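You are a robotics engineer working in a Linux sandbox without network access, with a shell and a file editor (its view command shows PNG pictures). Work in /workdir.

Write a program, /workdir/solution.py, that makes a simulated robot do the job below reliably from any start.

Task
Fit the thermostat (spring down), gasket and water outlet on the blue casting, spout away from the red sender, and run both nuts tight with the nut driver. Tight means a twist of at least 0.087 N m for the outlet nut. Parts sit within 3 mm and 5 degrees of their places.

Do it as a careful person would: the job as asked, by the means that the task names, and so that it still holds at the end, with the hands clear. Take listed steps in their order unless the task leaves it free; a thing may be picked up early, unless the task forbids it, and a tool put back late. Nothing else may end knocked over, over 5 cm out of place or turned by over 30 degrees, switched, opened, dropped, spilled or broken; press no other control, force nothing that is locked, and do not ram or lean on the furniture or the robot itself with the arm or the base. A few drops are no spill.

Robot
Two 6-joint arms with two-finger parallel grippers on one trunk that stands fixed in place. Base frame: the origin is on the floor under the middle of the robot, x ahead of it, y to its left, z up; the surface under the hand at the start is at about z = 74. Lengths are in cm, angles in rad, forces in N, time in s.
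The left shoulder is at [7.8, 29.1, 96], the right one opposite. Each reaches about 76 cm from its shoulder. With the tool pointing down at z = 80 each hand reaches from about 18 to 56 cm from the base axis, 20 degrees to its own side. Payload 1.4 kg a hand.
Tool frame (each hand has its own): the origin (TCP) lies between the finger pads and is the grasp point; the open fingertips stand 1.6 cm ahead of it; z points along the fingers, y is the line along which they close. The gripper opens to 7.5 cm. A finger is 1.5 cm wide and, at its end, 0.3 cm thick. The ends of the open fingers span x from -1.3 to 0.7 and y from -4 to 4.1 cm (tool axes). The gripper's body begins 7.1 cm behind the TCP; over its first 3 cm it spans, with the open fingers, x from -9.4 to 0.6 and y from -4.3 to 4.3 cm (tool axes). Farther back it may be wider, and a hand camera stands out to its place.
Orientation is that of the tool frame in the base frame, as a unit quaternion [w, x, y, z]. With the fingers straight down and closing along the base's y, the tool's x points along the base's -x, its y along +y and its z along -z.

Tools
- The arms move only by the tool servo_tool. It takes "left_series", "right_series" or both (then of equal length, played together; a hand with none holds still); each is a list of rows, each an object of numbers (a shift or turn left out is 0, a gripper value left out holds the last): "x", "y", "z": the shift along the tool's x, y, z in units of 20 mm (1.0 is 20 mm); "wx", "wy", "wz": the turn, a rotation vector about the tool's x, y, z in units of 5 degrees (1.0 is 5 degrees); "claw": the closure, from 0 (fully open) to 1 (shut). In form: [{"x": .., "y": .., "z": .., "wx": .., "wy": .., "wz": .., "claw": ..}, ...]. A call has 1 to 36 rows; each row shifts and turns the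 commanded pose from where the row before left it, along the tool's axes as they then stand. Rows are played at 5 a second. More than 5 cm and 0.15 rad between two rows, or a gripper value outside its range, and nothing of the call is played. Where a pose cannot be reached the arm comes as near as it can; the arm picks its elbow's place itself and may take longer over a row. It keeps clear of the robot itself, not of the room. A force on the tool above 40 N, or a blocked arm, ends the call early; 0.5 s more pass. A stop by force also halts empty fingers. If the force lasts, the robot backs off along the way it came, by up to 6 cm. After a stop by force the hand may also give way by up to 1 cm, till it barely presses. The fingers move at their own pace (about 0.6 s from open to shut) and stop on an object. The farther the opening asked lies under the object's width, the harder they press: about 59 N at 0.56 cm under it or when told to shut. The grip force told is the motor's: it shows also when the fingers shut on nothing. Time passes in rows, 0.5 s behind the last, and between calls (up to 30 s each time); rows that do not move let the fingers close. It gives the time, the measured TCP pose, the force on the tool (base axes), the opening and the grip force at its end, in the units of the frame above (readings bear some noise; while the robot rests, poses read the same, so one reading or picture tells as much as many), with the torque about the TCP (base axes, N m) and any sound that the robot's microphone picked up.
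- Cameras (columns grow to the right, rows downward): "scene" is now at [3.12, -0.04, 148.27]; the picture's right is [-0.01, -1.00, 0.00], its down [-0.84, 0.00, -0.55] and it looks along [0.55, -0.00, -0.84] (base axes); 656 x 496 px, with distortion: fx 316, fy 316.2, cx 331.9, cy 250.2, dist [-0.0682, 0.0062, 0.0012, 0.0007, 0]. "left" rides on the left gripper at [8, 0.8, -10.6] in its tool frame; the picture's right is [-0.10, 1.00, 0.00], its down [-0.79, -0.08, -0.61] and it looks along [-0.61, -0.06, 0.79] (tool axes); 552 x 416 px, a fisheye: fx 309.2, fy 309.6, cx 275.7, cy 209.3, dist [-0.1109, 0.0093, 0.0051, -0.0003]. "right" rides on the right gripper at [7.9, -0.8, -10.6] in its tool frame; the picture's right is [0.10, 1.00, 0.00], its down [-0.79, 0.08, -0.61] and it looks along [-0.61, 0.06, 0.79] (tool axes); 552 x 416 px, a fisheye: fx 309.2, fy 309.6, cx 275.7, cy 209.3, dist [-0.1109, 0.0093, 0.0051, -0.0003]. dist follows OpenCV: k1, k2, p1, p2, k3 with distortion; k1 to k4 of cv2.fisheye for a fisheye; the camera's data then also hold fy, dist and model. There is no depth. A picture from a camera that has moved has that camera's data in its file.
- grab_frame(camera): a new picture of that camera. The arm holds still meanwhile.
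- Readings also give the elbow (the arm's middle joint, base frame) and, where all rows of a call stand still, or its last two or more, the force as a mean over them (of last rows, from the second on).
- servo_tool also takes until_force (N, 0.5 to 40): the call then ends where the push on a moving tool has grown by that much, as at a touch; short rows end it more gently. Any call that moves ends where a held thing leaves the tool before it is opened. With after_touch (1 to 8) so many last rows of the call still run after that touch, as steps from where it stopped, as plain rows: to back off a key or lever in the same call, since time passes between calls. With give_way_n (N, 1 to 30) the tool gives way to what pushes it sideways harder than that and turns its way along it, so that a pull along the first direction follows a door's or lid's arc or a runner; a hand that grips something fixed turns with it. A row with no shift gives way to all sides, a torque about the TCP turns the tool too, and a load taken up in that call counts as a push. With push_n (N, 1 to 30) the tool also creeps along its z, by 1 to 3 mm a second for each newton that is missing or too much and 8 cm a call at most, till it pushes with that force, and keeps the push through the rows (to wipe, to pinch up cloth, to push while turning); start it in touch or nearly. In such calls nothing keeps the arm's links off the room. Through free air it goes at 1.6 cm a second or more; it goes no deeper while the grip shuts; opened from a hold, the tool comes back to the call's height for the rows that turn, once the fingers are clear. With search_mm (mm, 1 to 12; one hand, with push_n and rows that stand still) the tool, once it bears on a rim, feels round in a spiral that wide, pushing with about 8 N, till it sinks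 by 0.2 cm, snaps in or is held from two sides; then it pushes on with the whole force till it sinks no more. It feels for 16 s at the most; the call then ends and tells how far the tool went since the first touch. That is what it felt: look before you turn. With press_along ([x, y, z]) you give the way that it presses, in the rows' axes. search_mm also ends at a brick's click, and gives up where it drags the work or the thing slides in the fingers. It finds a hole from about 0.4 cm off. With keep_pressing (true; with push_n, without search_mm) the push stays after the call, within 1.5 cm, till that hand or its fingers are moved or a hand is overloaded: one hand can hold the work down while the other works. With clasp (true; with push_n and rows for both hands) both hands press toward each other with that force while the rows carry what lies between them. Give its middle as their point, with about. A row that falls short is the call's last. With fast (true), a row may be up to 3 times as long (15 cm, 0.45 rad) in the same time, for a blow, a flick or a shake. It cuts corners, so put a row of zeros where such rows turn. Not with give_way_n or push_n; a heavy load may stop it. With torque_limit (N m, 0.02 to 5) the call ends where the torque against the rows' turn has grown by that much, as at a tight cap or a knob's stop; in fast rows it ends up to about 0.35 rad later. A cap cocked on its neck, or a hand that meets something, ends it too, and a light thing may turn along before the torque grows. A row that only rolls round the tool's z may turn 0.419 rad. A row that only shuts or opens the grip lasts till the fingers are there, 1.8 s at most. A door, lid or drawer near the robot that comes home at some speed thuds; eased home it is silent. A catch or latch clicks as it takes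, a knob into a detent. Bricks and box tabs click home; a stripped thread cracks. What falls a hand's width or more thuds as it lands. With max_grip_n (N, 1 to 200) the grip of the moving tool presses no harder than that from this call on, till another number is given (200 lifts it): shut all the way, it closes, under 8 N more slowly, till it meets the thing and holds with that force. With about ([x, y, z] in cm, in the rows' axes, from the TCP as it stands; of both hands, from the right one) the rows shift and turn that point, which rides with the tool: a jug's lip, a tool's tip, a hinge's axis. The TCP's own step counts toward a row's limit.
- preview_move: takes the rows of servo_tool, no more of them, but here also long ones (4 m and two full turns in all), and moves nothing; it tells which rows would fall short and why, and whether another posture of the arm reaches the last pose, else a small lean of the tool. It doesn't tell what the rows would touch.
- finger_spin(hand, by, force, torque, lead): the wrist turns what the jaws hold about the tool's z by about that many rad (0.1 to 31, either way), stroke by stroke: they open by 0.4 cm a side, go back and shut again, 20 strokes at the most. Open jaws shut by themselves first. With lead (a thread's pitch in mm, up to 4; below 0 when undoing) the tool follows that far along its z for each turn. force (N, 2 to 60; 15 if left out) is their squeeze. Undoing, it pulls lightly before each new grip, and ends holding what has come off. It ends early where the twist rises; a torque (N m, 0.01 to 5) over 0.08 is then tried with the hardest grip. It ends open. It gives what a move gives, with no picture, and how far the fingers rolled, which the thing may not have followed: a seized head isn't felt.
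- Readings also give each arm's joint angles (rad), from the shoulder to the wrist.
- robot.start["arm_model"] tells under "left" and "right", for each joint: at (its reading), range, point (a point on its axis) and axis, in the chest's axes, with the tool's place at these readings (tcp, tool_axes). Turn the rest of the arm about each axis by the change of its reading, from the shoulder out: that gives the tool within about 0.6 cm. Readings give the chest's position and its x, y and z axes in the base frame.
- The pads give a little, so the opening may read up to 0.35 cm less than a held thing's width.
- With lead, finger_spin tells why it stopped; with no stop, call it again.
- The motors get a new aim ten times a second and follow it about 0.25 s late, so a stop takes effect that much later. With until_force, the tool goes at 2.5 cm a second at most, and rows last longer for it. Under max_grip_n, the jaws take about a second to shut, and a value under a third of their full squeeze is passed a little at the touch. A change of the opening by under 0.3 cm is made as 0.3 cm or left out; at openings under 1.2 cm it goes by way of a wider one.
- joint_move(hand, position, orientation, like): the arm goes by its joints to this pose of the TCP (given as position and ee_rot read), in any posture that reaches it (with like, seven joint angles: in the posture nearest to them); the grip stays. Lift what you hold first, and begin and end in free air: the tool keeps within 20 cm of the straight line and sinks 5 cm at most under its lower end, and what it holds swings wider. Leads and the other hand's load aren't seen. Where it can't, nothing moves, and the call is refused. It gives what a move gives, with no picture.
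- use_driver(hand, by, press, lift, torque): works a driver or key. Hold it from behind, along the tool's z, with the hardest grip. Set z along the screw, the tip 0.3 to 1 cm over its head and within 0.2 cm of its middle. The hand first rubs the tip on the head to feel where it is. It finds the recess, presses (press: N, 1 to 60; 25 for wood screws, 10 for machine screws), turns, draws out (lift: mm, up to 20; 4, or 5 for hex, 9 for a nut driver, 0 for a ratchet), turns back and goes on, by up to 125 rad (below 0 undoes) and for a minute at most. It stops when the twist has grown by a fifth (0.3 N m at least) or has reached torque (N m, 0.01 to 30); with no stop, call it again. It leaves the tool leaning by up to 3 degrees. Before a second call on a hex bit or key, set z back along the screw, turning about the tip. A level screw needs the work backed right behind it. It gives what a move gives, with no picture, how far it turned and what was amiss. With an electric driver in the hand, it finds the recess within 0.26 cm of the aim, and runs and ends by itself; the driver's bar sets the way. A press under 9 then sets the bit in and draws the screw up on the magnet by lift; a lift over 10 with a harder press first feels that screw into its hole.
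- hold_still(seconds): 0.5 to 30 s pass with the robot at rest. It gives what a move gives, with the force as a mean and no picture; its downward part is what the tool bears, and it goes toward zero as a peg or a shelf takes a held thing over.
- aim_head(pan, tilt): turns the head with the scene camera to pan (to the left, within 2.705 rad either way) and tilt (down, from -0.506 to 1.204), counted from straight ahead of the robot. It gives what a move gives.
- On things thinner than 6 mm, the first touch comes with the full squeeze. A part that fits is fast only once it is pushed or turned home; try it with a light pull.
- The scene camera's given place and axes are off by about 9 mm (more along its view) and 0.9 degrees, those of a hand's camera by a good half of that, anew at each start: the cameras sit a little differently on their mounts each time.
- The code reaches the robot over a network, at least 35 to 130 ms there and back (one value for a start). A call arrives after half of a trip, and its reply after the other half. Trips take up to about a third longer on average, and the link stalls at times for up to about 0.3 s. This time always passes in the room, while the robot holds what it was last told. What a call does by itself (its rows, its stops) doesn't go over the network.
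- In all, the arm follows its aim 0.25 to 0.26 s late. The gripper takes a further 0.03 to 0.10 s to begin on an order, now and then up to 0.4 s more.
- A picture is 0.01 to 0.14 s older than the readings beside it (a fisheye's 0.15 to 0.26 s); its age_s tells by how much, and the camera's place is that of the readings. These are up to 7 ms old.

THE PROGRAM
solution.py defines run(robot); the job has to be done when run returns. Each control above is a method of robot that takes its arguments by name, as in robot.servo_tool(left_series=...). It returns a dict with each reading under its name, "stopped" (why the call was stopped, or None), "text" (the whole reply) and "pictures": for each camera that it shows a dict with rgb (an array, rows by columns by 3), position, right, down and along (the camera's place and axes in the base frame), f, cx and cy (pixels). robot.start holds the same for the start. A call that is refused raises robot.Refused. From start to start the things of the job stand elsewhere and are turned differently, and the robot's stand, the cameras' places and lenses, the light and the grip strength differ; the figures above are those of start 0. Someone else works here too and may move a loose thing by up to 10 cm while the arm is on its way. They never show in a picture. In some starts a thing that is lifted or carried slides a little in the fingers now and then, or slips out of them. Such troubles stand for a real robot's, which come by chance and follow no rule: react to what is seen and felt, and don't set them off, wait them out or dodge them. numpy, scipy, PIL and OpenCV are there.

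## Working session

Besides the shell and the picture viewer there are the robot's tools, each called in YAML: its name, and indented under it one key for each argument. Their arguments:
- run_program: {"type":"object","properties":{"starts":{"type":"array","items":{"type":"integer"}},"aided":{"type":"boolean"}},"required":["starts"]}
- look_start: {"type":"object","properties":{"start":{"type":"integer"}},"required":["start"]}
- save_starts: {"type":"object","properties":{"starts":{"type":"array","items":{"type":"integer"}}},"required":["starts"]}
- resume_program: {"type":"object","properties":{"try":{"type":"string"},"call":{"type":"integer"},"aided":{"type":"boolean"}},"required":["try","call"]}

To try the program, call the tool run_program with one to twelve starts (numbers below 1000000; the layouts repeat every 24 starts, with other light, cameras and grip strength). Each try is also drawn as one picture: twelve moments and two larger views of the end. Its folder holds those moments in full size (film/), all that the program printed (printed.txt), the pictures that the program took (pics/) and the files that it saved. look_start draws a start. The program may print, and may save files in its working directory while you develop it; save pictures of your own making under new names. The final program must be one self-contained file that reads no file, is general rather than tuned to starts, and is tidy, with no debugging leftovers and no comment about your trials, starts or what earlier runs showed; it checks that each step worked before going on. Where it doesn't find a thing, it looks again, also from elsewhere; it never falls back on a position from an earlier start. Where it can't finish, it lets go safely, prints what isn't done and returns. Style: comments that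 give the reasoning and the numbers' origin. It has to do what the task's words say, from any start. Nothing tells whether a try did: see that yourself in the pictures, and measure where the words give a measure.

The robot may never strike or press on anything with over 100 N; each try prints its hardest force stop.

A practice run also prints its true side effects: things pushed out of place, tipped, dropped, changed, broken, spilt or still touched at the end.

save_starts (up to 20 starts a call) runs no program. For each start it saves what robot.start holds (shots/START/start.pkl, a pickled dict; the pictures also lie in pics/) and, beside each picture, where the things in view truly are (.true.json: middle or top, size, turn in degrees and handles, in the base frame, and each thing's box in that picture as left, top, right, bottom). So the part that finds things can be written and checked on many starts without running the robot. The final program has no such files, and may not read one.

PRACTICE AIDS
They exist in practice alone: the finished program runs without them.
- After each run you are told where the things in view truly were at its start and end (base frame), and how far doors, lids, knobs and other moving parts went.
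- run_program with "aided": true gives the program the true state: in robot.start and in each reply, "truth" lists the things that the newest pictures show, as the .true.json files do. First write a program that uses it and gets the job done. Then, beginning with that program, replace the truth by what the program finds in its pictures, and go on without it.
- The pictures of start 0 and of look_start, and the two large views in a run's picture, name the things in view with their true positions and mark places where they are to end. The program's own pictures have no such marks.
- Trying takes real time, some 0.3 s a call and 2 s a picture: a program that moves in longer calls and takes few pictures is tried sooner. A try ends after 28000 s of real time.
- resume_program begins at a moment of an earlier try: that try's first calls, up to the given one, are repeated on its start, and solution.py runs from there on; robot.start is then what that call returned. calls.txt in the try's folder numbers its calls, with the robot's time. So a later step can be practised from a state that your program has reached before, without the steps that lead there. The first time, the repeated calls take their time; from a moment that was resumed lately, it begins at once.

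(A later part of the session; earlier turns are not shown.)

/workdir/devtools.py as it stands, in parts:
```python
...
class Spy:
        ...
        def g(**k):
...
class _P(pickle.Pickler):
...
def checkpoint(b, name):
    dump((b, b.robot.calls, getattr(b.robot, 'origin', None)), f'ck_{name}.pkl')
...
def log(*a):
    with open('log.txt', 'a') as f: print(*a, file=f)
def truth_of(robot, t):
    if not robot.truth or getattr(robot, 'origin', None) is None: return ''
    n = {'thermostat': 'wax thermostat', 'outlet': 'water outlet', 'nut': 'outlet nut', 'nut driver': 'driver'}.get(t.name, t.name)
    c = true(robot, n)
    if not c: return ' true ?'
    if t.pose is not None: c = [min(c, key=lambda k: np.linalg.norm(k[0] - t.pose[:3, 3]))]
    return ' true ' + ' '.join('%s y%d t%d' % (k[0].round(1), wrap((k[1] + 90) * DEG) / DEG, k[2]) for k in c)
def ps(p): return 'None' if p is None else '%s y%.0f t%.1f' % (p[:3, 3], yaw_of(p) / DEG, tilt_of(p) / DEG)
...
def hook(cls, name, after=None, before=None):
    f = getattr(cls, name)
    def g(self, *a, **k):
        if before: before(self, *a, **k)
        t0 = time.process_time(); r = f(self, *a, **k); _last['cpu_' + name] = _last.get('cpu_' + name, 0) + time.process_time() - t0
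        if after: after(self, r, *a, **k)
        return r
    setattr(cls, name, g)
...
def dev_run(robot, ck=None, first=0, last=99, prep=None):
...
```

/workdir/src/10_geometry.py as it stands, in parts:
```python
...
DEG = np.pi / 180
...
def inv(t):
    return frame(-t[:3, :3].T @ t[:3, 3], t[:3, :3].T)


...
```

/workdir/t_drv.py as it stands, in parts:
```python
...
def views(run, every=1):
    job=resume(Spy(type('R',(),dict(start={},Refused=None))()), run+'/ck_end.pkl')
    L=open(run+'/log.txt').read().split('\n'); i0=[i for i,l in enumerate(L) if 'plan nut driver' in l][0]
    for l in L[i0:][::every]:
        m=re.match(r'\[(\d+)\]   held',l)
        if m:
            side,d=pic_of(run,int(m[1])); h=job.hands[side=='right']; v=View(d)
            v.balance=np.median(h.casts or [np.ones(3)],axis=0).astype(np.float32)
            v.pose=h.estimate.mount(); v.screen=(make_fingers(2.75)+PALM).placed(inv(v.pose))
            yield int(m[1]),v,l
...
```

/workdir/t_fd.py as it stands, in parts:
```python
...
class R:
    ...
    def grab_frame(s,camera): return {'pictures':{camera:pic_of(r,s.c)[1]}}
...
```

```bash
cd /workdir && for f in runs/0[3-5]*/log.txt; do awk -v f=$f '/^== 2/{on=1} /^== 3/{on=0} on && /plan outlet/{p=$0} on && /pick outlet/{print f, p, "|", $0} on && /FAIL/{print f, p, "| FAIL", substr($0,1,90)}' $f; done | sed 's/runs\///; s/\/log.txt//; s/  */ /g' | cut -c1-200 | tail -70
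```

```text
030_start0 [77] plan outlet right pen 0.0 lean 45 q [ 22. 52. -6. -91. -1. -4.] -> [ 44. 64. -43. -63. -15. -19.] goal | [87] pick outlet True 5.03
030_start1 [75] plan outlet right pen 0.0 lean 45 q [ 28. 71. -46. -71. 20. 21.] -> [ 47. 48. -16. -57. -40. -59.] goal | [85] pick outlet True 5.05
030_start17 [75] plan outlet right pen 0.0 lean 30 q [ 4. 55. -20. -54. 25. 55.] -> [ 31. 17. 51. -86. 26. 58.] STOP [-20. -8. -6.93] y-97 t0.7 | [85] pick outlet True 5.08
030_start17 [99] plan outlet left pen 0.0 lean 30 q [-56. 45. 1. -65. -26. -53.] -> [-40. 46. -17. -61. 10. 21.] goal | [109] pick outlet True 5.04
030_start18 [78] plan outlet right pen 0.0 lean 45 q [ 26. 73. -48. -66. 19. 16.] -> [ 36. 38. 7. -88. -2. -5.] goal | [88] pick outlet True 5.08
030_start19 [75] plan outlet right pen 0.0 lean 30 q [ 20. 52. -15. -61. -23. -42.] -> [ 45. 24. 42. -91. 21. 44.] STOP [-20. -10. -6.94] y-110 t0.7 | [85] pick outlet True 5.05
030_start19 [118] plan outlet left pen 0.0 lean 22 q [-39. 30. 27. -55. -22. -92.] -> [-30. 46. -18. -44. 15. 38.] goal | [126] pick outlet True 5.08
030_start20 [93] plan outlet right pen 0.0 lean 1 q [ 7. 62. -35. -31. 3. -62.] -> [ 37. 56. -36. -24. 3. 105.] goal | [103] pick outlet True 5.12
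030_start21 [75] plan outlet right pen 0.0 lean 37 q [ 18. 52. -10. -79. -3. -2.] -> [ 38. 42. -5. -73. -6. -5.] goal | [85] pick outlet True 5.09
030_start23 [74] plan outlet right pen 0.0 lean 30 q [ 14. 51. -11. -72. 2. 0.] -> [ 41. 20. 48. -95. 17. 29.] STOP [-20. -8. -6.98] y-83 t0.2 | [84] pick outlet True 5.05
030_start23 [100] plan outlet left pen 0.0 lean 30 q [-55. 27. 36. -87. -21. -39.] -> [-36. 43. -12. -58. 16. 32.] goal | [110] pick outlet True 5.13
030_start3 [107] plan outlet left pen 0.0 lean 38 q [-54. 54. -11. -61. -35. -59.] -> [-39. 47. -17. -50. 29. 51.] goal | [117] pick outlet True 5.05
030_start5 [106] plan outlet left pen 0.0 lean 45 q [-15. 62. -26. -77. -25. -27.] -> [-38. 40. -2. -60. 40. 61.] goal | [116] pick outlet True 5.09
030_start9 [75] plan outlet right pen 0.0 lean 30 q [ 18. 55. -20. -62. -15. -27.] -> [ 39. 22. 44. -86. 24. 49.] STOP [-20. -8. -6.97] y-99 t0.3 | [83] pick outlet True 5.08
030_start9 [97] plan outlet left pen 0.0 lean 30 q [-52. 38. 16. -74. -21. -46.] -> [-36. 46. -16. -53. 18. 29.] goal | [107] pick outlet True 5.14
031_start27 [77] plan outlet right pen 0.0 lean 23 q [ 12. 55. -21. -55. -14. -32.] -> [ 41. 21. 43. -81. 14. 41.] STOP [-20. -10. -6.97] y-94 t0.5 | [87] pick outlet True 5.12
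031_start27 [101] plan outlet left pen 0.0 lean 30 q [-53. 39. 14. -76. -21. -39.] -> [-35. 45. -14. -55. 15. 30.] goal | [111] pick outlet True 5.12
031_start28 [94] plan outlet right pen 0.0 lean 52 q [ 6. 69. -41. -38. 51. 80.] -> [ 42. 53. -17. -92. -3. -3.] goal | [104] pick outlet True 5.1
031_start30 [99] plan outlet right pen 0.0 lean 30 q [ 15. 51. -12. -71. -9. -19.] -> [ 37. 43. -12. -65. 2. 1.] goal | [109] pick outlet True 5.13
031_start31 [72] plan outlet right pen 0.0 lean 30 q [ -5. 55. -22. -54. 28. 54.] -> [ 28. 33. 7. -71. -6. -17.] goal | [82] pick outlet True 5.08
031_start32 [93] plan outlet right pen 0.0 lean 37 q [ 19. 56. -18. -76. -5. -12.] -> [ 44. 24. 46. -102. 24. 30.] STOP [-20. -8. -6.98] y-108 t0.4 | [103] pick outlet True 5.07
031_start32 [117] plan outlet left pen 0.0 lean 23 q [-50. 30. 27. -77. -19. -39.] -> [-30. 41. -10. -52. 12. 44.] goal | [127] pick outlet True 5.07
031_start33 [120] plan outlet right pen 0.0 lean 30 q [ 18. 56. -21. -61. -15. -27.] -> [ 39. 22. 43. -86. 24. 49.] STOP [-20. -8. -6.94] y-99 t0.6 | [130] pick outlet True 5.08
031_start33 [144] plan outlet left pen 0.0 lean 30 q [-52. 38. 16. -74. -21. -46.] -> [-36. 46. -16. -53. 18. 29.] goal | [152] pick outlet True 5.14
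031_start34 [75] plan outlet right pen 0.0 lean 37 q [ 23. 47. 0. -86. -8. -9.] -> [ 42. 46. -13. -72. -2. -2.] goal | [85] pick outlet True 5.12
031_start43 [74] plan outlet right pen 0.0 lean 30 q [ 19. 52. -15. -61. -22. -42.] -> [ 45. 23. 42. -92. 21. 44.] STOP [-20. -10. -6.94] y-111 t0.8 | [84] pick outlet True 5.06
031_start43 [98] plan outlet left pen 0.0 lean 23 q [-51. 37. 17. -67. -17. -46.] -> [-30. 46. -18. -44. 15. 38.] goal | [108] pick outlet True 5.08
031_start44 [77] plan outlet right pen 0.0 lean 1 q [ 7. 62. -35. -31. 3. -62.] -> [ 36. 56. -36. -24. 3. 105.] goal | [87] pick outlet True 5.15
031_start45 [83] plan outlet right pen 0.0 lean 30 q [ 20. 42. 6. -76. -3. -3.] -> [ 36. 47. -18. -58. 1. 4.] goal | [93] pick outlet True 5.14
033_start24 [77] plan outlet right pen 0.0 lean 45 q [ 22. 52. -5. -91. -1. -4.] -> [ 44. 64. -43. -63. -15. -20.] goal | [87] pick outlet True 5.03
033_start25 [77] plan outlet right pen 0.0 lean 45 q [ 28. 72. -46. -71. 20. 21.] -> [ 47. 48. -16. -58. -40. -58.] goal | [87] pick outlet True 5.06
033_start27 [75] plan outlet right pen 0.0 lean 23 q [ 12. 55. -21. -55. -14. -32.] -> [ 41. 22. 42. -79. 15. 45.] STOP [-20. -10. -7.] y-90 t0.0 | [85] pick outlet True 5.12
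033_start27 [99] plan outlet left pen 0.0 lean 30 q [-53. 39. 16. -78. -20. -35.] -> [-35. 45. -14. -55. 15. 29.] goal | [107] pick outlet True 5.12
033_start28 [132] plan outlet right pen 0.0 lean 38 q [ 12. 57. -20. -70. 23. 33.] -> [ 44. 32. 31. -98. 21. 29.] STOP [-20. -10. -7.] y-90 t0.0 | [142] pick outlet True 5.08
033_start28 [156] plan outlet left pen 0.0 lean 30 q [-51. 44. 3. -41. 27. 103.] -> [-18. 41. -8. -63. -12. -20.] goal | [166] pick outlet True 5.12
033_start32 [73] plan outlet right pen 0.0 lean 38 q [ 21. 57. -19. -74. -11. -21.] -> [ 45. 24. 48. -106. 20. 23.] STOP [-20. -8. -7.] y-105 t0.0 | [81] pick outlet True 5.15
033_start32 [95] plan outlet left pen 0.0 lean 23 q [-50. 30. 27. -78. -17. -36.] -> [-30. 41. -10. -52. 13. 44.] goal | [105] pick outlet True 5.07
033_start33 [82] plan outlet right pen 0.0 lean 30 q [ 18. 56. -21. -61. -15. -27.] -> [ 39. 22. 45. -89. 22. 43.] STOP [-20. -8. -7.] y-105 t0.0 | [92] pick outlet True 5.08
033_start33 [106] plan outlet left pen 0.0 lean 30 q [-51. 39. 14. -71. -23. -53.] -> [-36. 46. -16. -53. 18. 29.] goal | [113] pick outlet True 5.14
033_start34 [86] plan outlet right pen 0.0 lean 37 q [ 23. 47. 0. -85. -7. -9.] -> [ 42. 46. -13. -72. -2. -2.] goal | [96] pick outlet True 5.1
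033_start43 [86] plan outlet right pen 0.0 lean 45 q [ 9. 68. -42. -52. 40. 63.] -> [ 47. 23. 56. -125. 16. 21.] STOP [-20. -8. -7.] y120 t0.0 | [96] pick outlet True 5.06
033_start43 [108] plan outlet right pen 0.0 lean 38 q [ 41. 35. 22. -61. 38. 92.] -> [ 46. 49. -20. -65. -21. -26.] goal | [118] pick outlet True 5.06
033_start50 [79] plan outlet right pen 0.0 lean 38 q [ 19. 52. -10. -79. 5. 10.] -> [ 37. 42. -4. -74. -4. -3.] goal | [89] pick outlet True 5.1
033_start53 [102] plan outlet left pen 0.0 lean 45 q [-14. 62. -26. -75. -29. -33.] -> [-39. 45. -12. -46. 43. 75.] goal | [110] pick outlet True 5.12
033_start59 [76] plan outlet right pen 0.0 lean 23 q [ 9. 56. -22. -28. -21. -98.] -> [ 26. 43. -11. -52. 3. 3.] goal | [84] pick outlet True 5.1
033_start9 [117] plan outlet right pen 0.0 lean 30 q [ 18. 55. -20. -62. -15. -27.] -> [ 40. 22. 45. -89. 22. 42.] STOP [-20. -8. -7.] y-105 t0.0 | [127] pick outlet True 5.08
033_start9 [147] plan outlet left pen 0.0 lean 30 q [-62. 47. -0. -70. -18. -38.] -> [-36. 46. -16. -54. 18. 29.] goal | [156] pick outlet True 5.12
037_start24 [87] plan outlet right pen 0.0 lean 45 q [ 22. 52. -5. -91. -1. -4.] -> [ 44. 64. -43. -63. -15. -20.] goal | [94] pick outlet True 5.04
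037_start27 [83] plan outlet right pen 0.0 lean 23 q [ 12. 55. -21. -55. -14. -32.] -> [ 41. 22. 42. -79. 15. 45.] STOP [-20. -10. -7.] y-90 t0.0 | [93] pick outlet True 5.12
037_start27 [106] plan outlet left pen 0.0 lean 30 q [-53. 39. 15. -78. -20. -35.] -> [-35. 45. -14. -55. 14. 29.] goal | [116] pick outlet True 5.12
037_start32 [74] plan outlet right pen 0.0 lean 37 q [ 21. 57. -20. -73. -12. -21.] -> [ 45. 24. 48. -107. 20. 22.] STOP [-20. -8. -7.] y-105 t0.0 | [84] pick outlet True 5.15
037_start32 [98] plan outlet left pen 0.0 lean 23 q [-50. 30. 28. -77. -18. -37.] -> [-30. 41. -10. -52. 12. 44.] goal | [108] pick outlet True 5.1
037_start43 [75] plan outlet right pen 0.0 lean 31 q [ 20. 52. -15. -61. -23. -42.] -> [ 46. 23. 43. -95. 17. 34.] STOP [-20. -10. -7.] y-120 t0.0 | [83] pick outlet True 5.06
037_start43 [97] plan outlet left pen 0.0 lean 23 q [-51. 38. 14. -63. -19. -56.] -> [-30. 46. -18. -44. 14. 38.] goal | [107] pick outlet True 5.06
037_start53 [97] plan outlet left pen 0.0 lean 45 q [-14. 62. -26. -75. -29. -33.] -> [-39. 45. -12. -46. 43. 75.] goal | [107] pick outlet True 5.13
037_start60 [76] plan outlet right pen 0.0 lean 23 q [ 15. 54. -18. -56. 4. 7.] -> [ 44. 27. 35. -79. 13. 29.] STOP [-20. -6. -7.] y-75 t0.0 | [85] pick outlet True 5.05
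037_start60 [99] plan outlet left pen 0.0 lean 30 q [-51. 34. 25. -82. -17. -33.] -> [-35. 45. -14. -56. 12. 19.] goal | [109] pick outlet True 5.08
037_start61 [94] plan outlet right pen 0.0 lean 30 q [ 13. 46. -1. -73. 4. 7.] -> [ 38. 48. -19. -56. -8. -15.] goal | [104] pick outlet True 5.07
037_start62 [79] plan outlet right pen 0.0 lean 37 q [ 12. 71. -49. -46. 29. 45.] -> [ 40. 22. 50. -102. 23. 33.] STOP [-20. -6. -7.] y-90 t0.0 | [89] pick outlet True 5.06
037_start62 [103] plan outlet left pen 0.0 lean 30 q [-50. 33. 25. -82. -20. -36.] -> [-36. 44. -13. -56. 16. 32.] goal | [113] pick outlet True 5.14
037_start62 [103] plan outlet left pen 0.0 lean 30 q [-50. 33. 25. -82. -20. -36.] -> [-36. 44. -13. -56. 16. 32.] goal | FAIL FAIL the outlet has slid in the fingers
037_start63 [70] plan outlet right pen 0.0 lean 38 q [ 20. 61. -26. -70. -3. -3.] -> [ 47. 28. 40. -98. 19. 28.] STOP [-20. -6. -7.] y-90 t0.0 | [80] pick outlet True 5.08
037_start63 [94] plan outlet left pen 0.0 lean 23 q [-49. 29. 30. -79. -16. -37.] -> [-30. 41. -10. -54. 11. 30.] goal | [104] pick outlet True 5.13
037_start64 [84] plan outlet right pen 0.0 lean 38 q [ 17. 58. -20. -73. 9. 9.] -> [ 33. 36. 5. -76. -5. -11.] goal | [94] pick outlet True 5.04
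037_start65 [97] plan outlet right pen 0.0 lean 30 q [ 4. 55. -20. -54. 25. 56.] -> [ 32. 16. 54. -91. 24. 49.] STOP [-20. -8. -7.] y-105 t0.0 | [104] pick outlet True 5.09
037_start65 [118] plan outlet left pen 0.0 lean 30 q [-56. 44. 3. -67. -26. -51.] -> [-41. 48. -20. -57. 15. 31.] goal | [126] pick outlet True 5.09
037_start66 [75] plan outlet right pen 0.0 lean 44 q [ 27. 60. -22. -82. 4. -0.] -> [ 40. 40. 2. -82. -17. -23.] goal | [85] pick outlet True 5.08
```

```bash
cd /workdir && cat x.py xe.py b.sh; cat runs/052_start109/calls.txt | sed -n 135,200p | tr '\n' ';' | cut -c1-1800; grep -c . runs/052_start1*/printed.txt; grep -h "Trying" runs/052_start1{00,01,02,03,04,06,07,08,10,11}/printed.txt | cut -c1-120
```

```text
def run(robot):
    dev_run(robot)
def run(robot):
    def prep(job):
        g = job.gasket; hand = job.hands[0]
        job.find(g)
        for lean, depth, squeeze in [(30, 0.6, 7), (30, 0.6, 7), (30, 1.0, 7), (30, 1.0, 7), (45, 0.6, 7), (45, 1.0, 7), (55, 0.6, 7), (30, 0.6, 5), (30, 1.0, 5), (15, 1.0, 7), (0, 0.6, 7), (55, 1.0, 7)]:
            gs = np.array([pinch(apply(turn(Z, a), [3.05, 0, 0.0]), a + s * 90 * DEG, lean * DEG, 0) for a in np.r_[degrees(-45, 46, 15), degrees(135, 226, 15)] for s in (-1, 1)])
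            c = job.costs(hand, g.pose @ gs, g.open, job.all_but(g) + job.room)
            if np.isinf(c.min()): log('no', lean); continue
            gr = gs[c.argmin()]; T = g.pose @ gr
            job.go(hand, raised(T, 2.5), g.open)
            job.spot(g, [job.look(hand)]); T = g.pose @ gr
            try:
                hand.line(raised(T, 0.0), 3); hand.settle(raised(T, 0.0))
                hand.line(raised(T, -depth), 2); f = hand.force; off = (hand.pose - T)[:3, 3]
                hand.jaws(0, squeeze)
                log('TRY', lean, depth, squeeze, 'a', round(np.arctan2(*gr[1::-1, 3]) / DEG), '  opening', hand.opening, hand.reply['left_grip_force'], f, off)
                hand.rise(3)
                job.look(hand)
                log('  lifted', hand.opening, hand.reply['left_grip_force'], truth_of(job.robot, g))
                hand.line(raised(T, 0.3), 2)
            except Failed: pass
            hand.jaws(g.open); hand.rise(3)
            if not job.spot(g, [job.look(hand)]): job.find(g)
    dev_run(robot, '/workdir/runs/050_start62/ck_flat.pkl', first=1, last=1, prep=prep)
#!/bin/sh
cd /workdir; cat src/[0-8]*.py devtools.py "$@" > solution.py; python -c "import ast;ast.parse(open('/workdir/solution.py').read())"
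135 282.4 s grab_frame;136 286.9 s servo_tool;137 287.0 s grab_frame;138 291.8 s servo_tool;139 296.4 s servo_tool;140 296.5 s grab_frame;141 302.6 s servo_tool;142 305.7 s servo_tool;143 305.9 s grab_frame;144 309.0 s servo_tool;145 309.1 s grab_frame;146 313.2 s servo_tool;147 313.3 s grab_frame;148 317.9 s joint_move;149 318.7 s joint_move;150 321.4 s servo_tool;151 322.6 s servo_tool;152 322.8 s grab_frame;153 325.6 s servo_tool;154 325.8 s grab_frame;155 328.6 s servo_tool;156 328.8 s grab_frame;157 333.2 s servo_tool;158 333.3 s grab_frame;159 338.4 s servo_tool;160 343.1 s servo_tool;161 343.2 s grab_frame;162 349.7 s servo_tool;163 352.8 s servo_tool;164 352.9 s grab_frame;165 356.2 s servo_tool;166 356.4 s grab_frame;167 360.9 s servo_tool;168 361.1 s grab_frame;169 365.0 s joint_move;170 365.8 s joint_move;171 368.3 s servo_tool;172 369.6 s servo_tool;173 369.7 s grab_frame;174 372.5 s servo_tool;175 372.6 s grab_frame;176 376.1 s servo_tool;177 376.2 s grab_frame;178 380.4 s servo_tool;179 380.5 s grab_frame;180 385.7 s servo_tool;181 390.2 s servo_tool;182 390.3 s grab_frame;183 396.7 s servo_tool;184 399.8 s servo_tool;185 399.9 s grab_frame;186 403.4 s servo_tool;187 403.6 s grab_frame;188 409.8 s servo_tool;189 414.1 s servo_tool;190 414.2 s grab_frame;191 419.0 s servo_tool;192 419.1 s grab_frame;193 424.2 s joint_move;194 426.8 s servo_tool;195 427.7 s joint_move;196 428.9 s servo_tool;197 429.1 s grab_frame;198 432.0 s servo_tool;199 432.1 s grab_frame;200 436.0 s servo_tool;
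runs/052_start100/printed.txt:1
runs/052_start101/printed.txt:1
runs/052_start102/printed.txt:4
runs/052_start103/printed.txt:1
runs/052_start104/printed.txt:2
runs/052_start105/printed.txt:21
runs/052_start106/printed.txt:4
runs/052_start107/printed.txt:2
runs/052_start108/printed.txt:3
runs/052_start109/printed.txt:12
runs/052_start110/printed.txt:1
runs/052_start111/printed.txt:2
Trying again, since the left arm was stopped: stopped in row 10 (left hand): the held thing left the tool; the commanded
Trying again, since the gasket has slid in the fingers.
Trying again, since the gasket is not in its place.
Trying again, since the nut driver has slid in the fingers.
Trying again, since the left arm was stopped: stopped in row 8 (left hand): the held thing left the tool; the commanded 
Trying again, since the nut driver has slid in the fingers.
Trying again, since the nut driver has slid in the fingers.
Trying again, since the right arm was stopped: stopped in row 15 (right hand): the held thing left the tool; the command
Trying again, since the left arm was stopped: stopped in row 9 (left hand): the held thing left the tool; the commanded 
Trying again, since the right arm was stopped: stopped in row 4 (right hand): the held thing left the tool; the commande
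Trying again, since the socket does not go over the nut.
```

```bash
cd /workdir && cat > xe.py <<'EOF'
def run(robot):
    def closed(s, r, h, t, g):
        T = inv(t.pose) @ h.pose
        log('[%d]  closed' % s.robot.calls, t.name, h.side, 'open', h.opening, 'grip', h.reply[h.side + '_grip_force'], 'F', h.force, 'off', (h.pose - t.pose @ g)[:3, 3],
            'heading %.0f lean %.0f' % (np.arctan2(-g[0, 1], g[1, 1]) / DEG, np.arccos(-g[2, 2]) / DEG), ps(t.pose), truth_of(s.robot, t))
        if t is s.outlet:
            checkpoint(s, 'closed%d' % s.robot.calls)
    hook(Handling, 'close_on', closed)
    dev_run(robot, last=3)
EOF
./b.sh xe.py
```

```text
(no output)
```

run_program:
  starts: [105,109]
  aided: true

```text
start 105: the program ran to its end; ended at 270 s after 121 calls; force stops 0; side effects: none; picture: runs/053_start105/film.png
truly, at the start (base frame, cm): brass wax thermostat middle [38.1, 8.2, 75.8], turned -93.0 degrees; outlet gasket middle [56.0, 24.0, 76.4], turned -90.0 degrees; water outlet middle [57.7, -15.4, 79.2], turned 66.0 degrees; outlet nut middle [39.0, -16.4, 74.5], turned 95.0 degrees; outlet nut middle [35.6, -11.1, 74.4], turned -144.0 degrees; stubby nut driver middle [46.0, -27.0, 80.4], turned -90.0 degrees; water jacket casting middle [48.7, 3.0, 79.0], turned -90.0 degrees; thermostat parts board middle [54.5, 2.0, 76.2], turned -90.0 degrees
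truly, at the end (base frame, cm): outlet gasket middle [49.5, 2.1, 81.1], turned -90.0 degrees; water outlet middle [50.8, 2.1, 84.9], turned -90.0 degrees; outlet nut middle [39.0, -16.4, 74.5], turned 95.0 degrees; outlet nut middle [35.6, -11.1, 74.4], turned -144.0 degrees; water jacket casting middle [48.7, 3.0, 79.0], turned -90.0 degrees; thermostat parts board middle [54.5, 2.0, 76.2], turned -90.0 degrees; stubby nut driver middle [46.0, -27.0, 80.4], turned -90.0 degrees; thermostat leaflet middle [81.0, 2.0, 87.3], turned -90.0 degrees
DONE

start 109: the program ran to its end; ended at 226 s after 104 calls; force stops 0; side effects: none; picture: runs/053_start109/film.png
truly, at the start (base frame, cm): brass wax thermostat middle [37.0, 17.2, 75.8], turned 142.0 degrees; outlet gasket middle [56.0, 24.0, 76.4], turned -90.0 degrees; water outlet middle [56.4, -18.0, 79.2], turned -90.0 degrees; outlet nut middle [35.7, -16.5, 74.4], turned -121.0 degrees; outlet nut middle [37.5, -6.1, 74.4], turned -31.0 degrees; stubby nut driver middle [46.0, -27.0, 80.4], turned -90.0 degrees; water jacket casting middle [48.7, 3.0, 79.0], turned -90.0 degrees; thermostat parts board middle [54.5, 2.0, 76.2], turned -90.0 degrees
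truly, at the end (base frame, cm): brass wax thermostat middle [49.6, 2.0, 80.1], turned 121.0 degrees; outlet gasket middle [49.5, 1.9, 81.1], turned -90.0 degrees; water outlet middle [50.9, 1.9, 84.9], turned -90.0 degrees; outlet nut middle [35.7, -16.5, 74.4], turned -121.0 degrees; outlet nut middle [37.5, -6.1, 74.4], turned -31.0 degrees; water jacket casting middle [48.7, 3.0, 79.0], turned -90.0 degrees; thermostat parts board middle [54.5, 2.0, 76.2], turned -90.0 degrees; thermostat leaflet middle [81.0, 2.0, 87.3], turned -90.0 degrees
DONE
```

```bash
cd /workdir && for s in 105 109; do grep -v " spot " runs/053_start$s/log.txt | cut -c1-230; done
```

```text
[6]   look jump left [-0.84 -0.69 -0.03] 0.79
[13]   look jump right [-0.93 -0.49  0.12] 0.74
== 0 fitting the thermostat call 17 t=38 real 45
[17]  plan thermostat left pen 0.0 lean 30 q [-35.  25.  35. -89.   2.  -1.] -> [-34.  43.  -8. -64.   2.  -1.] goal
[20]   look jump left [-0.31  0.32 -0.01] 0.75
[20]  plan thermostat left pen 0.0 lean 29 q [-35.  26.  33. -87.   2.  -1.] -> [-34.  44.  -9. -63.   2.  -0.] goal
[28]  closed thermostat left open 2.96 grip 38.9 F [ 0.1  0.  -1. ] off [-0.18  0.19 -0.12] heading -30 lean 30 [-11.51   6.26  -4.41] y-2 t0.7  true [-11.4   6.2  -5.2] y-2 t0
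[30]   held [-11.46   6.21  -0.03] y-2 t0.8 m 0.89 0.89 dg [ 0.07 -0.04  0.07] F [ 0.3 -0.3 -2.6]  true [-11.4   6.2  -0.7] y-2 t1
[30]  pick thermostat True 2.96
[32]   look jump left [-0.27 -0.15 -0.11] 0.82
[32]   held [-0.42  0.01  5.08] y-0 t0.3 m 0.90 0.90 dg [-0.    0.02  0.01] F [ 0.5 -0.3  1.7]  true [-0.4  0.   4.4] y-4 t1
[34]   held [-0.11  0.03  3.14] y-0 t0.2 m 0.93 0.92 dg [ 0. -0. -0.] F [-1.1 -0.1  1.8]  true [-0.1  0.   2.4] y-4 t1
[38]   held [-0.05  0.13  0.73] y-0 t0.8 m 0.91 0.93 dg [-0.02  0.01 -0.02] F [ 0.2 -0.2  1.4]  true [0.  0.1 0. ] y-8 t1
[42]  rubbed 0.4 7.5 [-0.06  0.09 -0.33] y0 t0.2
[43]   held [ 0.04  0.03 -0.17] y0 t0.3 m 0.90 0.93 dg [-0.   -0.02  0.02] F [ 1.7 -1.3  9.6]  true [ 0.   0.1 -0.9] y-9 t0
[47]  check thermostat [ 0.09  0.08 -0.16] y-0 t0.2 m 0.95  true [ 0.1  0.1 -0.9] y-11 t0
== 1 fitting the gasket call 47 t=104 real 110
[47]  plan gasket left pen 0.0 lean 22 q [ -5.  54. -18. -41. -21. -77.] -> [-33.  49. -21. -42. -15. -48.] goal
[49]   look jump left [-0.02 -0.2   0.18] 0.63
[49]  plan gasket left pen 0.0 lean 23 q [ -6.  52. -14. -47. -19. -66.] -> [-34.  48. -19. -46. -12. -37.] goal
[51]   POOR LOOK left 0.59 504
[57]  closed gasket left open 1.29 grip 18.0 F [ 0.7  0.9 -1.1] off [ 0.02 -0.01 -0.04] heading -70 lean 23 [ 6.47 22.09 -4.58] y0 t0.3  true [ 6.5 22.  -4.6] y0 t0
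[59]   held [ 6.23 22.28 -0.53] y3 t4.1 m 0.88 0.89 dg [-0.12  0.22 -0.2 ] F [ 7.3 -0.8  0.5]  true [ 6.3 22.2 -0.6] y2 t4
[59]  pick gasket True 1.28
[61]   held [0.   0.2  4.05] y1 t0.2 m 0.84 0.84 dg [-0.01  0.04 -0.01] F [-0.2 -0.5  2.5]  true [0.1 0.1 4. ] y0 t0
[63]   held [-0.02  0.22  2.12] y0 t0.2 m 0.80 0.80 dg [-0.01  0.    0.  ] F [-0.8  1.2  1.6]  true [0.  0.1 2.1] y0 t0
[67]  rubbed 0.2 2 [-0.16  0.19  1.24] y-0 t0.2
[68]   held [-0.15  0.13  1.2 ] y0 t0.1 m 0.85 0.87 dg [-0.01  0.02  0.01] F [ 4.7 -3.2  0.3]  true [-0.1  0.   1.1] y0 t1
[70]  rubbed 0.08 0.5 [-0.1   0.16  0.59] y0 t0.1
[74]  check gasket [-0.09  0.09  0.08] y0 t0.6 m 0.96  true [-0.1  0.1  0.1] y0 t0
== 2 fitting the outlet call 74 t=160 real 179
[74]  plan outlet right pen 0.0 lean 30 q [ 17.  55. -19. -63. -15. -27.] -> [ 40.  22.  45. -90.  21.  41.] STOP [-20.  -8.  -7.] y-105 t0.0
[77]   look jump right [-0.11 -0.35 -0.16] 0.84
[77]  plan outlet right pen 0.0 lean 30 q [ 18.  56. -20. -62. -15. -28.] -> [ 40.  22.  45. -89.  21.  41.] STOP [-20.  -8.  -7.] y-105 t0.0
[82]  closed outlet right open 5.08 grip 57.7 F [-0.2  0.3  2. ] off [0.03 0.04 0.02] heading -170 lean 30 [  9.59 -17.91  -5.52] y156 t0.7  true [  8.2 -17.4  -1.8] y155 t0
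[84]   held [  9.42 -17.86  -1.33] y156 t0.6 m 0.68 0.69 0.66 dg [ 0.04 -0.03  0.03] F [ 1.3  0.1 -4.8]  true [  8.1 -17.3   2.4] y155 t0
[84]  pick outlet True 5.08
[86]   held [-20.24  -8.1   -4.02] y-106 t0.4 m 0.75 0.74 0.75 dg [0.03 0.01 0.01] F [ 0.5 -0.1  1.2]  true [-20.5  -9.4  -0.4] y-105 t0
[88]   held [-20.16  -8.06  -5.94] y-105 t0.2 m 0.77 0.77 0.78 dg [0.02 0.01 0.01] F [-0.6 -0.7  1.3]  true [-20.4  -9.3  -2.3] y-104 t0
[95]  plan outlet left pen 0.0 lean 29 q [-52.  39.  13. -69. -22. -53.] -> [-36.  46. -16. -53.  18.  29.] goal
[98]  plan outlet left pen 0.0 lean 30 q [-51.  39.  14. -71. -23. -53.] -> [-36.  46. -16. -53.  18.  29.] goal
[106]  closed outlet left open 5.13 grip 58.2 F [ 3.2 -1.4  1.9] off [-0.05 -0.05  0.  ] heading -0 lean 30 [-19.93  -7.71  -6.93] y-104 t0.4  true [-20.2  -9.1  -3.3] y-104 t0
[108]   held [-19.96  -7.6   -2.7 ] y-105 t0.6 m 0.81 0.81 dg [0.1  0.01 0.05] F [-0.2 -1.1 -4.4]  true [-20.3  -8.9   1. ] y-104 t0
[108]  pick outlet True 5.13
[110]   held [-0.4   0.17  3.88] y-1 t0.9 m 0.86 0.86 dg [ 0.01  0.   -0.02] F [-6.3  4.2 -1.4]  true [1.  0.1 7.6] y0 t1
[112]   held [-0.23  0.06  2.05] y-1 t0.3 m 0.87 0.87 dg [ 0.  0. -0.] F [ 0.8 -0.7  0.2]  true [1.2 0.  5.8] y0 t0
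[116]  rubbed 0.25 5 [-0.1   0.09  0.03] y-0 t0.1
[117]   held [-0.05  0.05  0.09] y-0 t0.2 m 0.89 0.89 dg [ 0.02  0.   -0.  ] F [-3.7  1.2  4.6]  true [1.3 0.1 3.9] y0 t0
[121]  check outlet [-0.05  0.07  0.14] y0 t0.2 m 0.81  true [1.3 0.1 3.9] y0 t0
real 324 cpu 57 {'cpu_costs': 2, 'cpu_travel': 2, 'cpu_look': 20, 'cpu_spot': 13, 'cpu_plan': 3, 'cpu_close_on': 0, 'cpu_lift': 0, 'cpu_pick': 9, 'cpu_rub': 0}
[6]   look jump left [-0.56  0.27 -0.01] 0.82
[13]   look jump right [-0.99  0.07  0.01] 0.76
== 0 fitting the thermostat call 17 t=38 real 46
[17]  plan thermostat left pen 0.0 lean 30 q [-23.  14.  51. -97.   2.   3.] -> [-34.  41.  -3. -69.   1.   2.] goal
[20]  plan thermostat left pen 0.0 lean 30 q [-14.   9.  59. -99.  -2.  -3.] -> [-34.  41.  -4. -69.   1.   2.] goal
[22]  plan thermostat left pen 0.0 lean 23 q [-12.  11.  53. -88.  -2.  -4.] -> [-34.  47. -17. -54.   1.   2.] goal
[30]  closed thermostat left open 2.97 grip 36.7 F [-3.4  0.  -0.2] off [0.08 0.04 0.01] heading -15 lean 23 [-14.77  21.89  -4.42] y-0 t0.0  true [-14.6  21.9  -5.2] y-129 t0
[32]   held [-14.77  21.95   0.03] y0 t0.9 m 0.89 0.89 dg [ 0.03 -0.    0.05] F [ 1.1 -0.4 -4.1]  true [-14.6  21.9  -0.7] y-129 t1
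[32]  pick thermostat True 2.97
[34]   held [-0.32  0.09  4.97] y-15 t0.8 m 0.91 0.92 dg [ 0.    0.01 -0.01] F [ 0.6 -0.2  0.7]  true [-0.3  0.1  4.2] y-147 t1
[36]   held [-0.24 -0.05  2.84] y-15 t0.4 m 0.95 0.96 dg [-0.   -0.01 -0.  ] F [ 4.4 -3.7 -0.6]  true [-0.2 -0.1  2.2] y-147 t0
[38]   held [-0.06  0.01  2.94] y-15 t0.4 m 0.96 0.96 dg [-0.  0.  0.] F [-1.   1.3 -2.2]  true [-0.1  0.   2.3] y-147 t1
[42]   held [-0.07  0.05  0.75] y-15 t0.2 m 0.96 0.96 dg [-0.01  0.01  0.01] F [-4.6  3.5 -0.5]  true [-0.1  0.1  0.1] y-147 t0
[46]  rubbed 0.4 7.5 [-0.06  0.04 -0.39] y-15 t0.1
[47]   held [ 0.05 -0.03 -0.2 ] y-15 t0.2 m 0.92 0.93 dg [ 0.03 -0.    0.04] F [ 4.  -3.4  8.3]  true [ 0.   0.  -0.9] y-149 t0
[51]  check thermostat [-0.   -0.02 -0.18] y-15 t0.3 m 0.94  true [ 0.   0.  -0.9] y-149 t0
== 1 fitting the gasket call 51 t=109 real 117
[51]  plan gasket left pen 0.0 lean 22 q [ -5.  51. -12. -46. -22. -75.] -> [-33.  45. -15. -48. -17. -45.] goal
[53]   look jump left [ 0.01 -0.25  0.11] 0.66
[53]  plan gasket left pen 0.0 lean 23 q [ -5.  49.  -8. -53. -21. -64.] -> [-34.  45. -14. -52. -13. -34.] goal
[61]  closed gasket left open 1.3 grip 17.1 F [ 0.9  0.  -0.2] off [-0.04  0.04 -0.1 ] heading -70 lean 23 [ 6.45 22.08 -4.57] y0 t0.6  true [ 6.5 22.  -4.6] y0 t0
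[63]   held [ 6.12 22.27 -0.27] y3 t0.5 m 0.94 0.93 dg [-0.13  0.31  0.05] F [ 0.7  0.2 -2.6]  true [ 6.2 22.2 -0.4] y2 t0
[63]  pick gasket True 1.3
[65]   held [-0.2  -0.09  4.29] y-0 t0.2 m 0.90 0.91 dg [-0.01  0.01  0.  ] F [-0.4  0.4  2.7]  true [-0.2 -0.2  4.3] y0 t0
[67]   held [-0.17 -0.11  2.21] y0 t0.2 m 0.90 0.90 dg [-0. -0.  0.] F [0.4 0.3 1.5]  true [-0.1 -0.2  2.2] y0 t0
[71]  rubbed 0.2 2 [-0.1   0.1   1.24] y0 t0.6
[72]   held [-0.13  0.11  1.24] y0 t0.7 m 0.89 0.89 dg [-0.01  0.01  0.01] F [-2.9  1.1 -1. ]  true [-0.1  0.   1.2] y0 t1
[74]  rubbed 0.08 0.5 [-0.05  0.03  0.63] y0 t0.4
[78]  check gasket [-0.07  0.    0.1 ] y0 t0.6 m 0.99  true [ 0.  -0.1  0.1] y0 t0
== 2 fitting the outlet call 78 t=163 real 184
[78]  plan outlet right pen 0.0 lean 30 q [ 13.  45.   0. -74.   4.   7.] -> [ 38.  48. -19. -56.  -9. -15.] goal
[81]  plan outlet right pen 0.0 lean 30 q [ 13.  46.  -1. -73.   3.   7.] -> [ 38.  48. -20. -56.  -8. -15.] goal
[89]  closed outlet right open 5.06 grip 56.3 F [3.9 1.1 1.9] off [0.09 0.06 0.01] heading 20 lean 30 [  5.48 -20.05  -5.48] y-0 t0.3  true [  6.9 -20.   -1.8] y0 t0
[91]   held [  5.36 -20.06  -1.36] y-0 t0.6 m 0.77 0.78 0.77 dg [-0.03 -0.04  0.04] F [-0.1 -0.1 -4.7]  true [  6.8 -20.    2.4] y0 t1
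[91]  pick outlet True 5.06
[93]   look jump right [-0.06 -0.1  -0.29] 0.77
[93]   held [-0.27 -0.05  3.64] y1 t1.1 m 0.73 0.73 0.73 dg [-0. -0. -0.] F [-6.4 -4.9 -1.9]  true [1.1 0.  7.4] y0 t1
[95]   held [-0.12 -0.01  1.99] y0 t0.6 m 0.77 0.77 0.77 dg [-0.01 -0.    0.  ] F [-5.8 -3.8 -1.9]  true [1.3 0.  5.7] y0 t0
[99]  rubbed 0.25 5 [-0.12  0.04  0.1 ] y0 t0.4
[100]   held [-0.01 -0.04  0.19] y-0 t0.5 m 0.76 0.76 0.76 dg [-0. -0.  0.] F [ 0.6 -0.2  5.3]  true [ 1.4 -0.1  3.9] y0 t0
[104]   look jump right [ 0.06 -0.13 -0.24] 0.75
[104]  check outlet [ 0.02 -0.01  0.19] y0 t0.2 m 0.73  true [ 1.4 -0.1  3.9] y0 t0
real 288 cpu 55 {'cpu_costs': 1, 'cpu_travel': 1, 'cpu_look': 18, 'cpu_spot': 13, 'cpu_plan': 1, 'cpu_close_on': 0, 'cpu_lift': 0, 'cpu_pick': 8, 'cpu_rub': 0}
```

```bash
cd /workdir && sed -n 55,106p runs/052_start105/calls.txt | tr '\n' ';' | sed 's/ s / /g; s/servo_tool/S/g; s/grab_frame/G/g; s/joint_move/J/g'; cat > solution.py <<'EOF'
def run(robot):
    s = robot.start
    print({k: v for k, v in s.items() if k.startswith('right') or k == 'stopped'})
    r = robot.grab_frame(camera='right')
    print([(t['name'], t['centre'], t['yaw'], t['tilt']) for t in r['truth'] if 'water outlet' in t['name']])
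    import numpy as np
    from scipy.spatial.transform import Rotation
    w, x, y, z = r['right_ee_rot'] if 'right_ee_rot' in r else s['right_ee_rot']
    up = Rotation.from_quat([x, y, z, w]).as_matrix()[2] / 2 * 0.4
    for k in range(8):
        r = robot.servo_tool(right_series=[dict(x=up[0], y=up[1], z=up[2])])
        t = robot.grab_frame(camera='right')
        print(r['right_position'], r['right_opening'], r['right_grip_force'], r['right_ft_force'], r['stopped'], [(t['centre'], t['yaw'], t['tilt']) for t in t['truth'] if 'water outlet' in t['name']])
EOF
```

```text
55 122.6 S;56 122.8 G;57 124.5 S;58 125.5 S;59 133.6 S;60 134.7 S;61 134.8 G;62 137.2 S;63 139.5 S;64 142.2 S;65 142.3 G;66 149.2 S;67 155.2 S;68 155.3 G;69 158.3 S;70 158.4 G;71 160.7 S;72 161.7 S;73 162.7 S;74 163.8 S;75 164.8 S;76 167.2 S;77 170.1 S;78 170.2 G;79 175.0 S;80 175.1 G;81 178.1 S;82 178.3 G;83 180.0 S;84 181.1 S;85 188.9 S;86 189.8 S;87 189.9 G;88 198.8 S;89 199.7 S;90 200.7 S;91 202.6 S;92 205.2 S;93 205.3 G;94 213.2 S;95 218.4 S;96 218.5 G;97 222.7 S;98 222.8 G;99 224.8 S;100 225.9 S;101 226.9 S;102 228.1 S;103 229.1 S;104 231.0 S;105 233.0 S;106 233.8 J;
```

resume_program:
  try: "052_start105"
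  call: 104
  aided: true

```text
start 105: the program ran to its end; ended at 240 s after 17 calls; force stops 0; side effects: th outlet is still touched; picture: runs/054_start105/film.png
truly, at the start (base frame, cm): brass wax thermostat middle [38.1, 8.2, 75.8], turned -93.0 degrees; outlet gasket middle [56.0, 24.0, 76.4], turned -90.0 degrees; water outlet middle [57.7, -15.4, 79.2], turned 66.0 degrees; outlet nut middle [39.0, -16.4, 74.5], turned 95.0 degrees; outlet nut middle [35.6, -11.1, 74.4], turned -144.0 degrees; stubby nut driver middle [46.0, -27.0, 80.4], turned -90.0 degrees; water jacket casting middle [48.7, 3.0, 79.0], turned -90.0 degrees; thermostat parts board middle [54.5, 2.0, 76.2], turned -90.0 degrees
truly, at the end (base frame, cm): brass wax thermostat middle [49.6, 2.0, 80.1], turned -115.0 degrees; outlet gasket middle [49.6, 1.9, 81.1], turned -90.0 degrees; water outlet middle [58.7, -15.9, 79.2], turned 75.0 degrees; outlet nut middle [39.0, -16.4, 74.5], turned 95.0 degrees; outlet nut middle [35.6, -11.1, 74.4], turned -144.0 degrees; stubby nut driver middle [46.0, -27.0, 80.4], turned -90.0 degrees; thermostat parts board middle [54.5, 2.0, 76.2], turned -90.0 degrees; water jacket casting middle [48.7, 3.0, 79.0], turned -90.0 degrees; thermostat leaflet middle [81.0, 2.0, 87.3], turned -90.0 degrees
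{'stopped': None, 'right_position': [58.44, -15.52, 78.39], 'right_ee_rot': [0.255, 0.115, 0.96, -0.03], 'right_ft_force': [0.3, 0.4, 0.3], 'right_mean force': [-0.62, -0.22, 0.29], 'right_torque': [-0.03, 0.03, -0.02], 'right_opening': 5.08, 'right_grip_force': 57.3, 'right_joint angles': [0.312, 0.972, 0.0, 1.213, 0.501, 1.833, 0.489], 'right_elbow': [28.7, -22.71, 110.9], "right joints allow a turn about the tool's z of": [1.571, -2.618]}
[('water outlet', [57.8, -15.3, 79.2], 67.0, 0)]
[58.39, -15.58, 78.47] 5.08 57.8 [-2.5, 0.1, -3.4] None [([57.7, -15.3, 79.2], 67.0, 0)]
[58.22, -15.64, 78.71] 5.08 58.0 [0.3, -0.3, -4.6] None [([57.5, -15.4, 79.5], 67.0, 1)]
[58.24, -15.61, 79.09] 5.08 58.4 [1.2, 0.9, -3.6] None [([57.5, -15.4, 79.8], 67.0, 1)]
[58.69, -15.59, 80.34] 2.92 58.3 [6.2, 1.9, 5.2] None [([59.5, -15.8, 79.2], 76.0, 0)]
[58.72, -15.5, 80.43] 2.92 57.9 [1.0, 0.3, -0.4] None [([59.5, -15.8, 79.2], 76.0, 0)]
[58.57, -15.53, 80.52] 2.92 57.7 [0.4, -0.2, -3.7] None [([59.4, -15.8, 79.3], 76.0, 0)]
[58.21, -15.64, 80.78] 2.92 57.9 [7.3, 3.0, -3.4] None [([59.0, -15.9, 79.4], 76.0, 1)]
[58.16, -15.65, 81.14] 3.03 0.0 [-0.3, 0.9, -4.3] None [([58.7, -15.8, 79.2], 75.0, 0)]
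```

```bash
cd /workdir && sed -n 1,130p runs/052_start109/calls.txt | awk '{printf "%s %s %s;", $1,$2,substr($4,1,1)}'; echo; ls runs/052_start109/pics | grep png | head -60 | tr '\n' ' '; echo;  sed -n 1,56p runs/052_start105/calls.txt | awk '{printf "%s %s %s;", $1,$2,substr($4,1,1)}'
```

```text
1 5.0 s;2 8.5 s;3 9.7 a;4 9.8 g;5 14.8 s;6 14.9 g;7 18.9 s;8 19.0 g;9 21.9 s;10 22.0 g;11 27.1 s;12 31.4 s;13 31.6 g;14 35.0 s;15 35.1 g;16 37.6 s;17 37.8 g;18 52.2 s;19 56.1 s;20 56.2 g;21 59.5 s;22 59.6 g;23 61.9 s;24 62.9 s;25 64.0 s;26 65.0 s;27 66.0 s;28 68.5 s;29 71.3 s;30 71.5 g;31 75.5 s;32 75.7 g;33 78.6 s;34 78.8 g;35 80.9 s;36 82.0 s;37 84.2 s;38 84.3 g;39 86.4 s;40 87.5 s;41 95.4 s;42 96.4 s;43 96.5 g;44 98.8 s;45 101.1 s;46 103.7 s;47 103.8 g;48 108.8 s;49 108.9 g;50 111.7 s;51 111.8 g;52 114.1 s;53 115.2 s;54 117.6 s;55 120.4 s;56 121.2 j;57 122.0 j;58 123.9 s;59 126.3 s;60 127.1 j;61 131.1 s;62 131.3 g;63 134.0 s;64 134.1 g;65 139.8 s;66 140.0 g;67 142.5 s;68 142.6 g;69 144.8 s;70 145.8 s;71 146.9 s;72 147.9 s;73 148.9 s;74 151.2 s;75 154.0 s;76 154.8 j;77 155.7 j;78 157.5 s;79 160.1 s;80 161.0 j;81 164.9 s;82 165.0 g;83 167.7 s;84 167.9 g;85 174.3 s;86 174.5 g;87 177.7 s;88 177.8 g;89 180.2 s;90 181.2 s;91 182.2 s;92 184.7 s;93 187.7 s;94 187.8 g;95 192.8 s;96 192.9 g;97 196.2 s;98 196.3 g;99 198.5 s;100 199.6 s;101 207.5 s;102 208.3 s;103 208.4 g;104 217.2 s;105 218.1 s;106 219.1 s;107 221.2 s;108 223.8 s;109 224.0 g;110 230.9 s;111 235.7 s;112 235.8 g;113 240.3 s;114 240.4 g;115 243.9 s;116 244.0 g;117 247.9 s;118 248.0 g;119 251.8 s;120 251.9 g;121 256.0 s;122 256.1 g;123 260.4 s;124 260.5 g;125 265.4 s;126 265.5 g;127 270.8 j;128 271.6 j;129 274.1 s;130 275.3 s;
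000_left.png 000_right.png 000_scene.png 005_scene.png 008_left.png 010_left.png 013_left.png 017_right.png 020_right.png 022_right.png 026_left.png 029_left.png 039_left.png 041_left.png 044_left.png 049_left.png 055_left.png 060_left.png 063_left.png 065_left.png 079_left.png 081_left.png 084_left.png 086_left.png 102_left.png 105_left.png 107_left.png 110_left.png 117_left.png 119_left.png 121_left.png 127_left.png 134_left.png 138_right.png 140_right.png 143_right.png 145_right.png 147_right.png 149_right.png 152_right.png 154_right.png 160_right.png 162_right.png 164_right.png 166_right.png 170_left.png 173_right.png 176_right.png 178_right.png 183_right.png 186_right.png 188_right.png 190_right.png 194_left.png 197_right.png 199_right.png 201_right.png 207_right.png 209_right.png 211_right.png 
1 4.8 s;2 8.5 s;3 9.6 a;4 9.8 g;5 14.9 s;6 15.1 g;7 19.2 s;8 19.3 g;9 22.1 s;10 22.2 g;11 27.2 s;12 31.6 s;13 31.7 g;14 35.5 s;15 35.7 g;16 38.2 s;17 38.3 g;18 54.0 s;19 58.8 s;20 58.9 g;21 62.4 s;22 62.5 g;23 64.9 s;24 65.9 s;25 68.2 s;26 71.2 s;27 72.0 j;28 72.9 j;29 74.7 s;30 77.4 s;31 78.2 j;32 80.1 s;33 80.3 g;34 83.4 s;35 83.5 g;36 89.2 s;37 95.7 s;38 95.8 g;39 98.9 s;40 99.0 g;41 101.1 s;42 102.2 s;43 103.2 s;44 104.3 s;45 105.3 s;46 107.6 s;47 110.4 s;48 110.5 g;49 114.2 s;50 114.4 g;51 117.5 s;52 117.6 g;53 119.5 s;54 120.6 s;55 122.6 s;56 122.8 g;
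```

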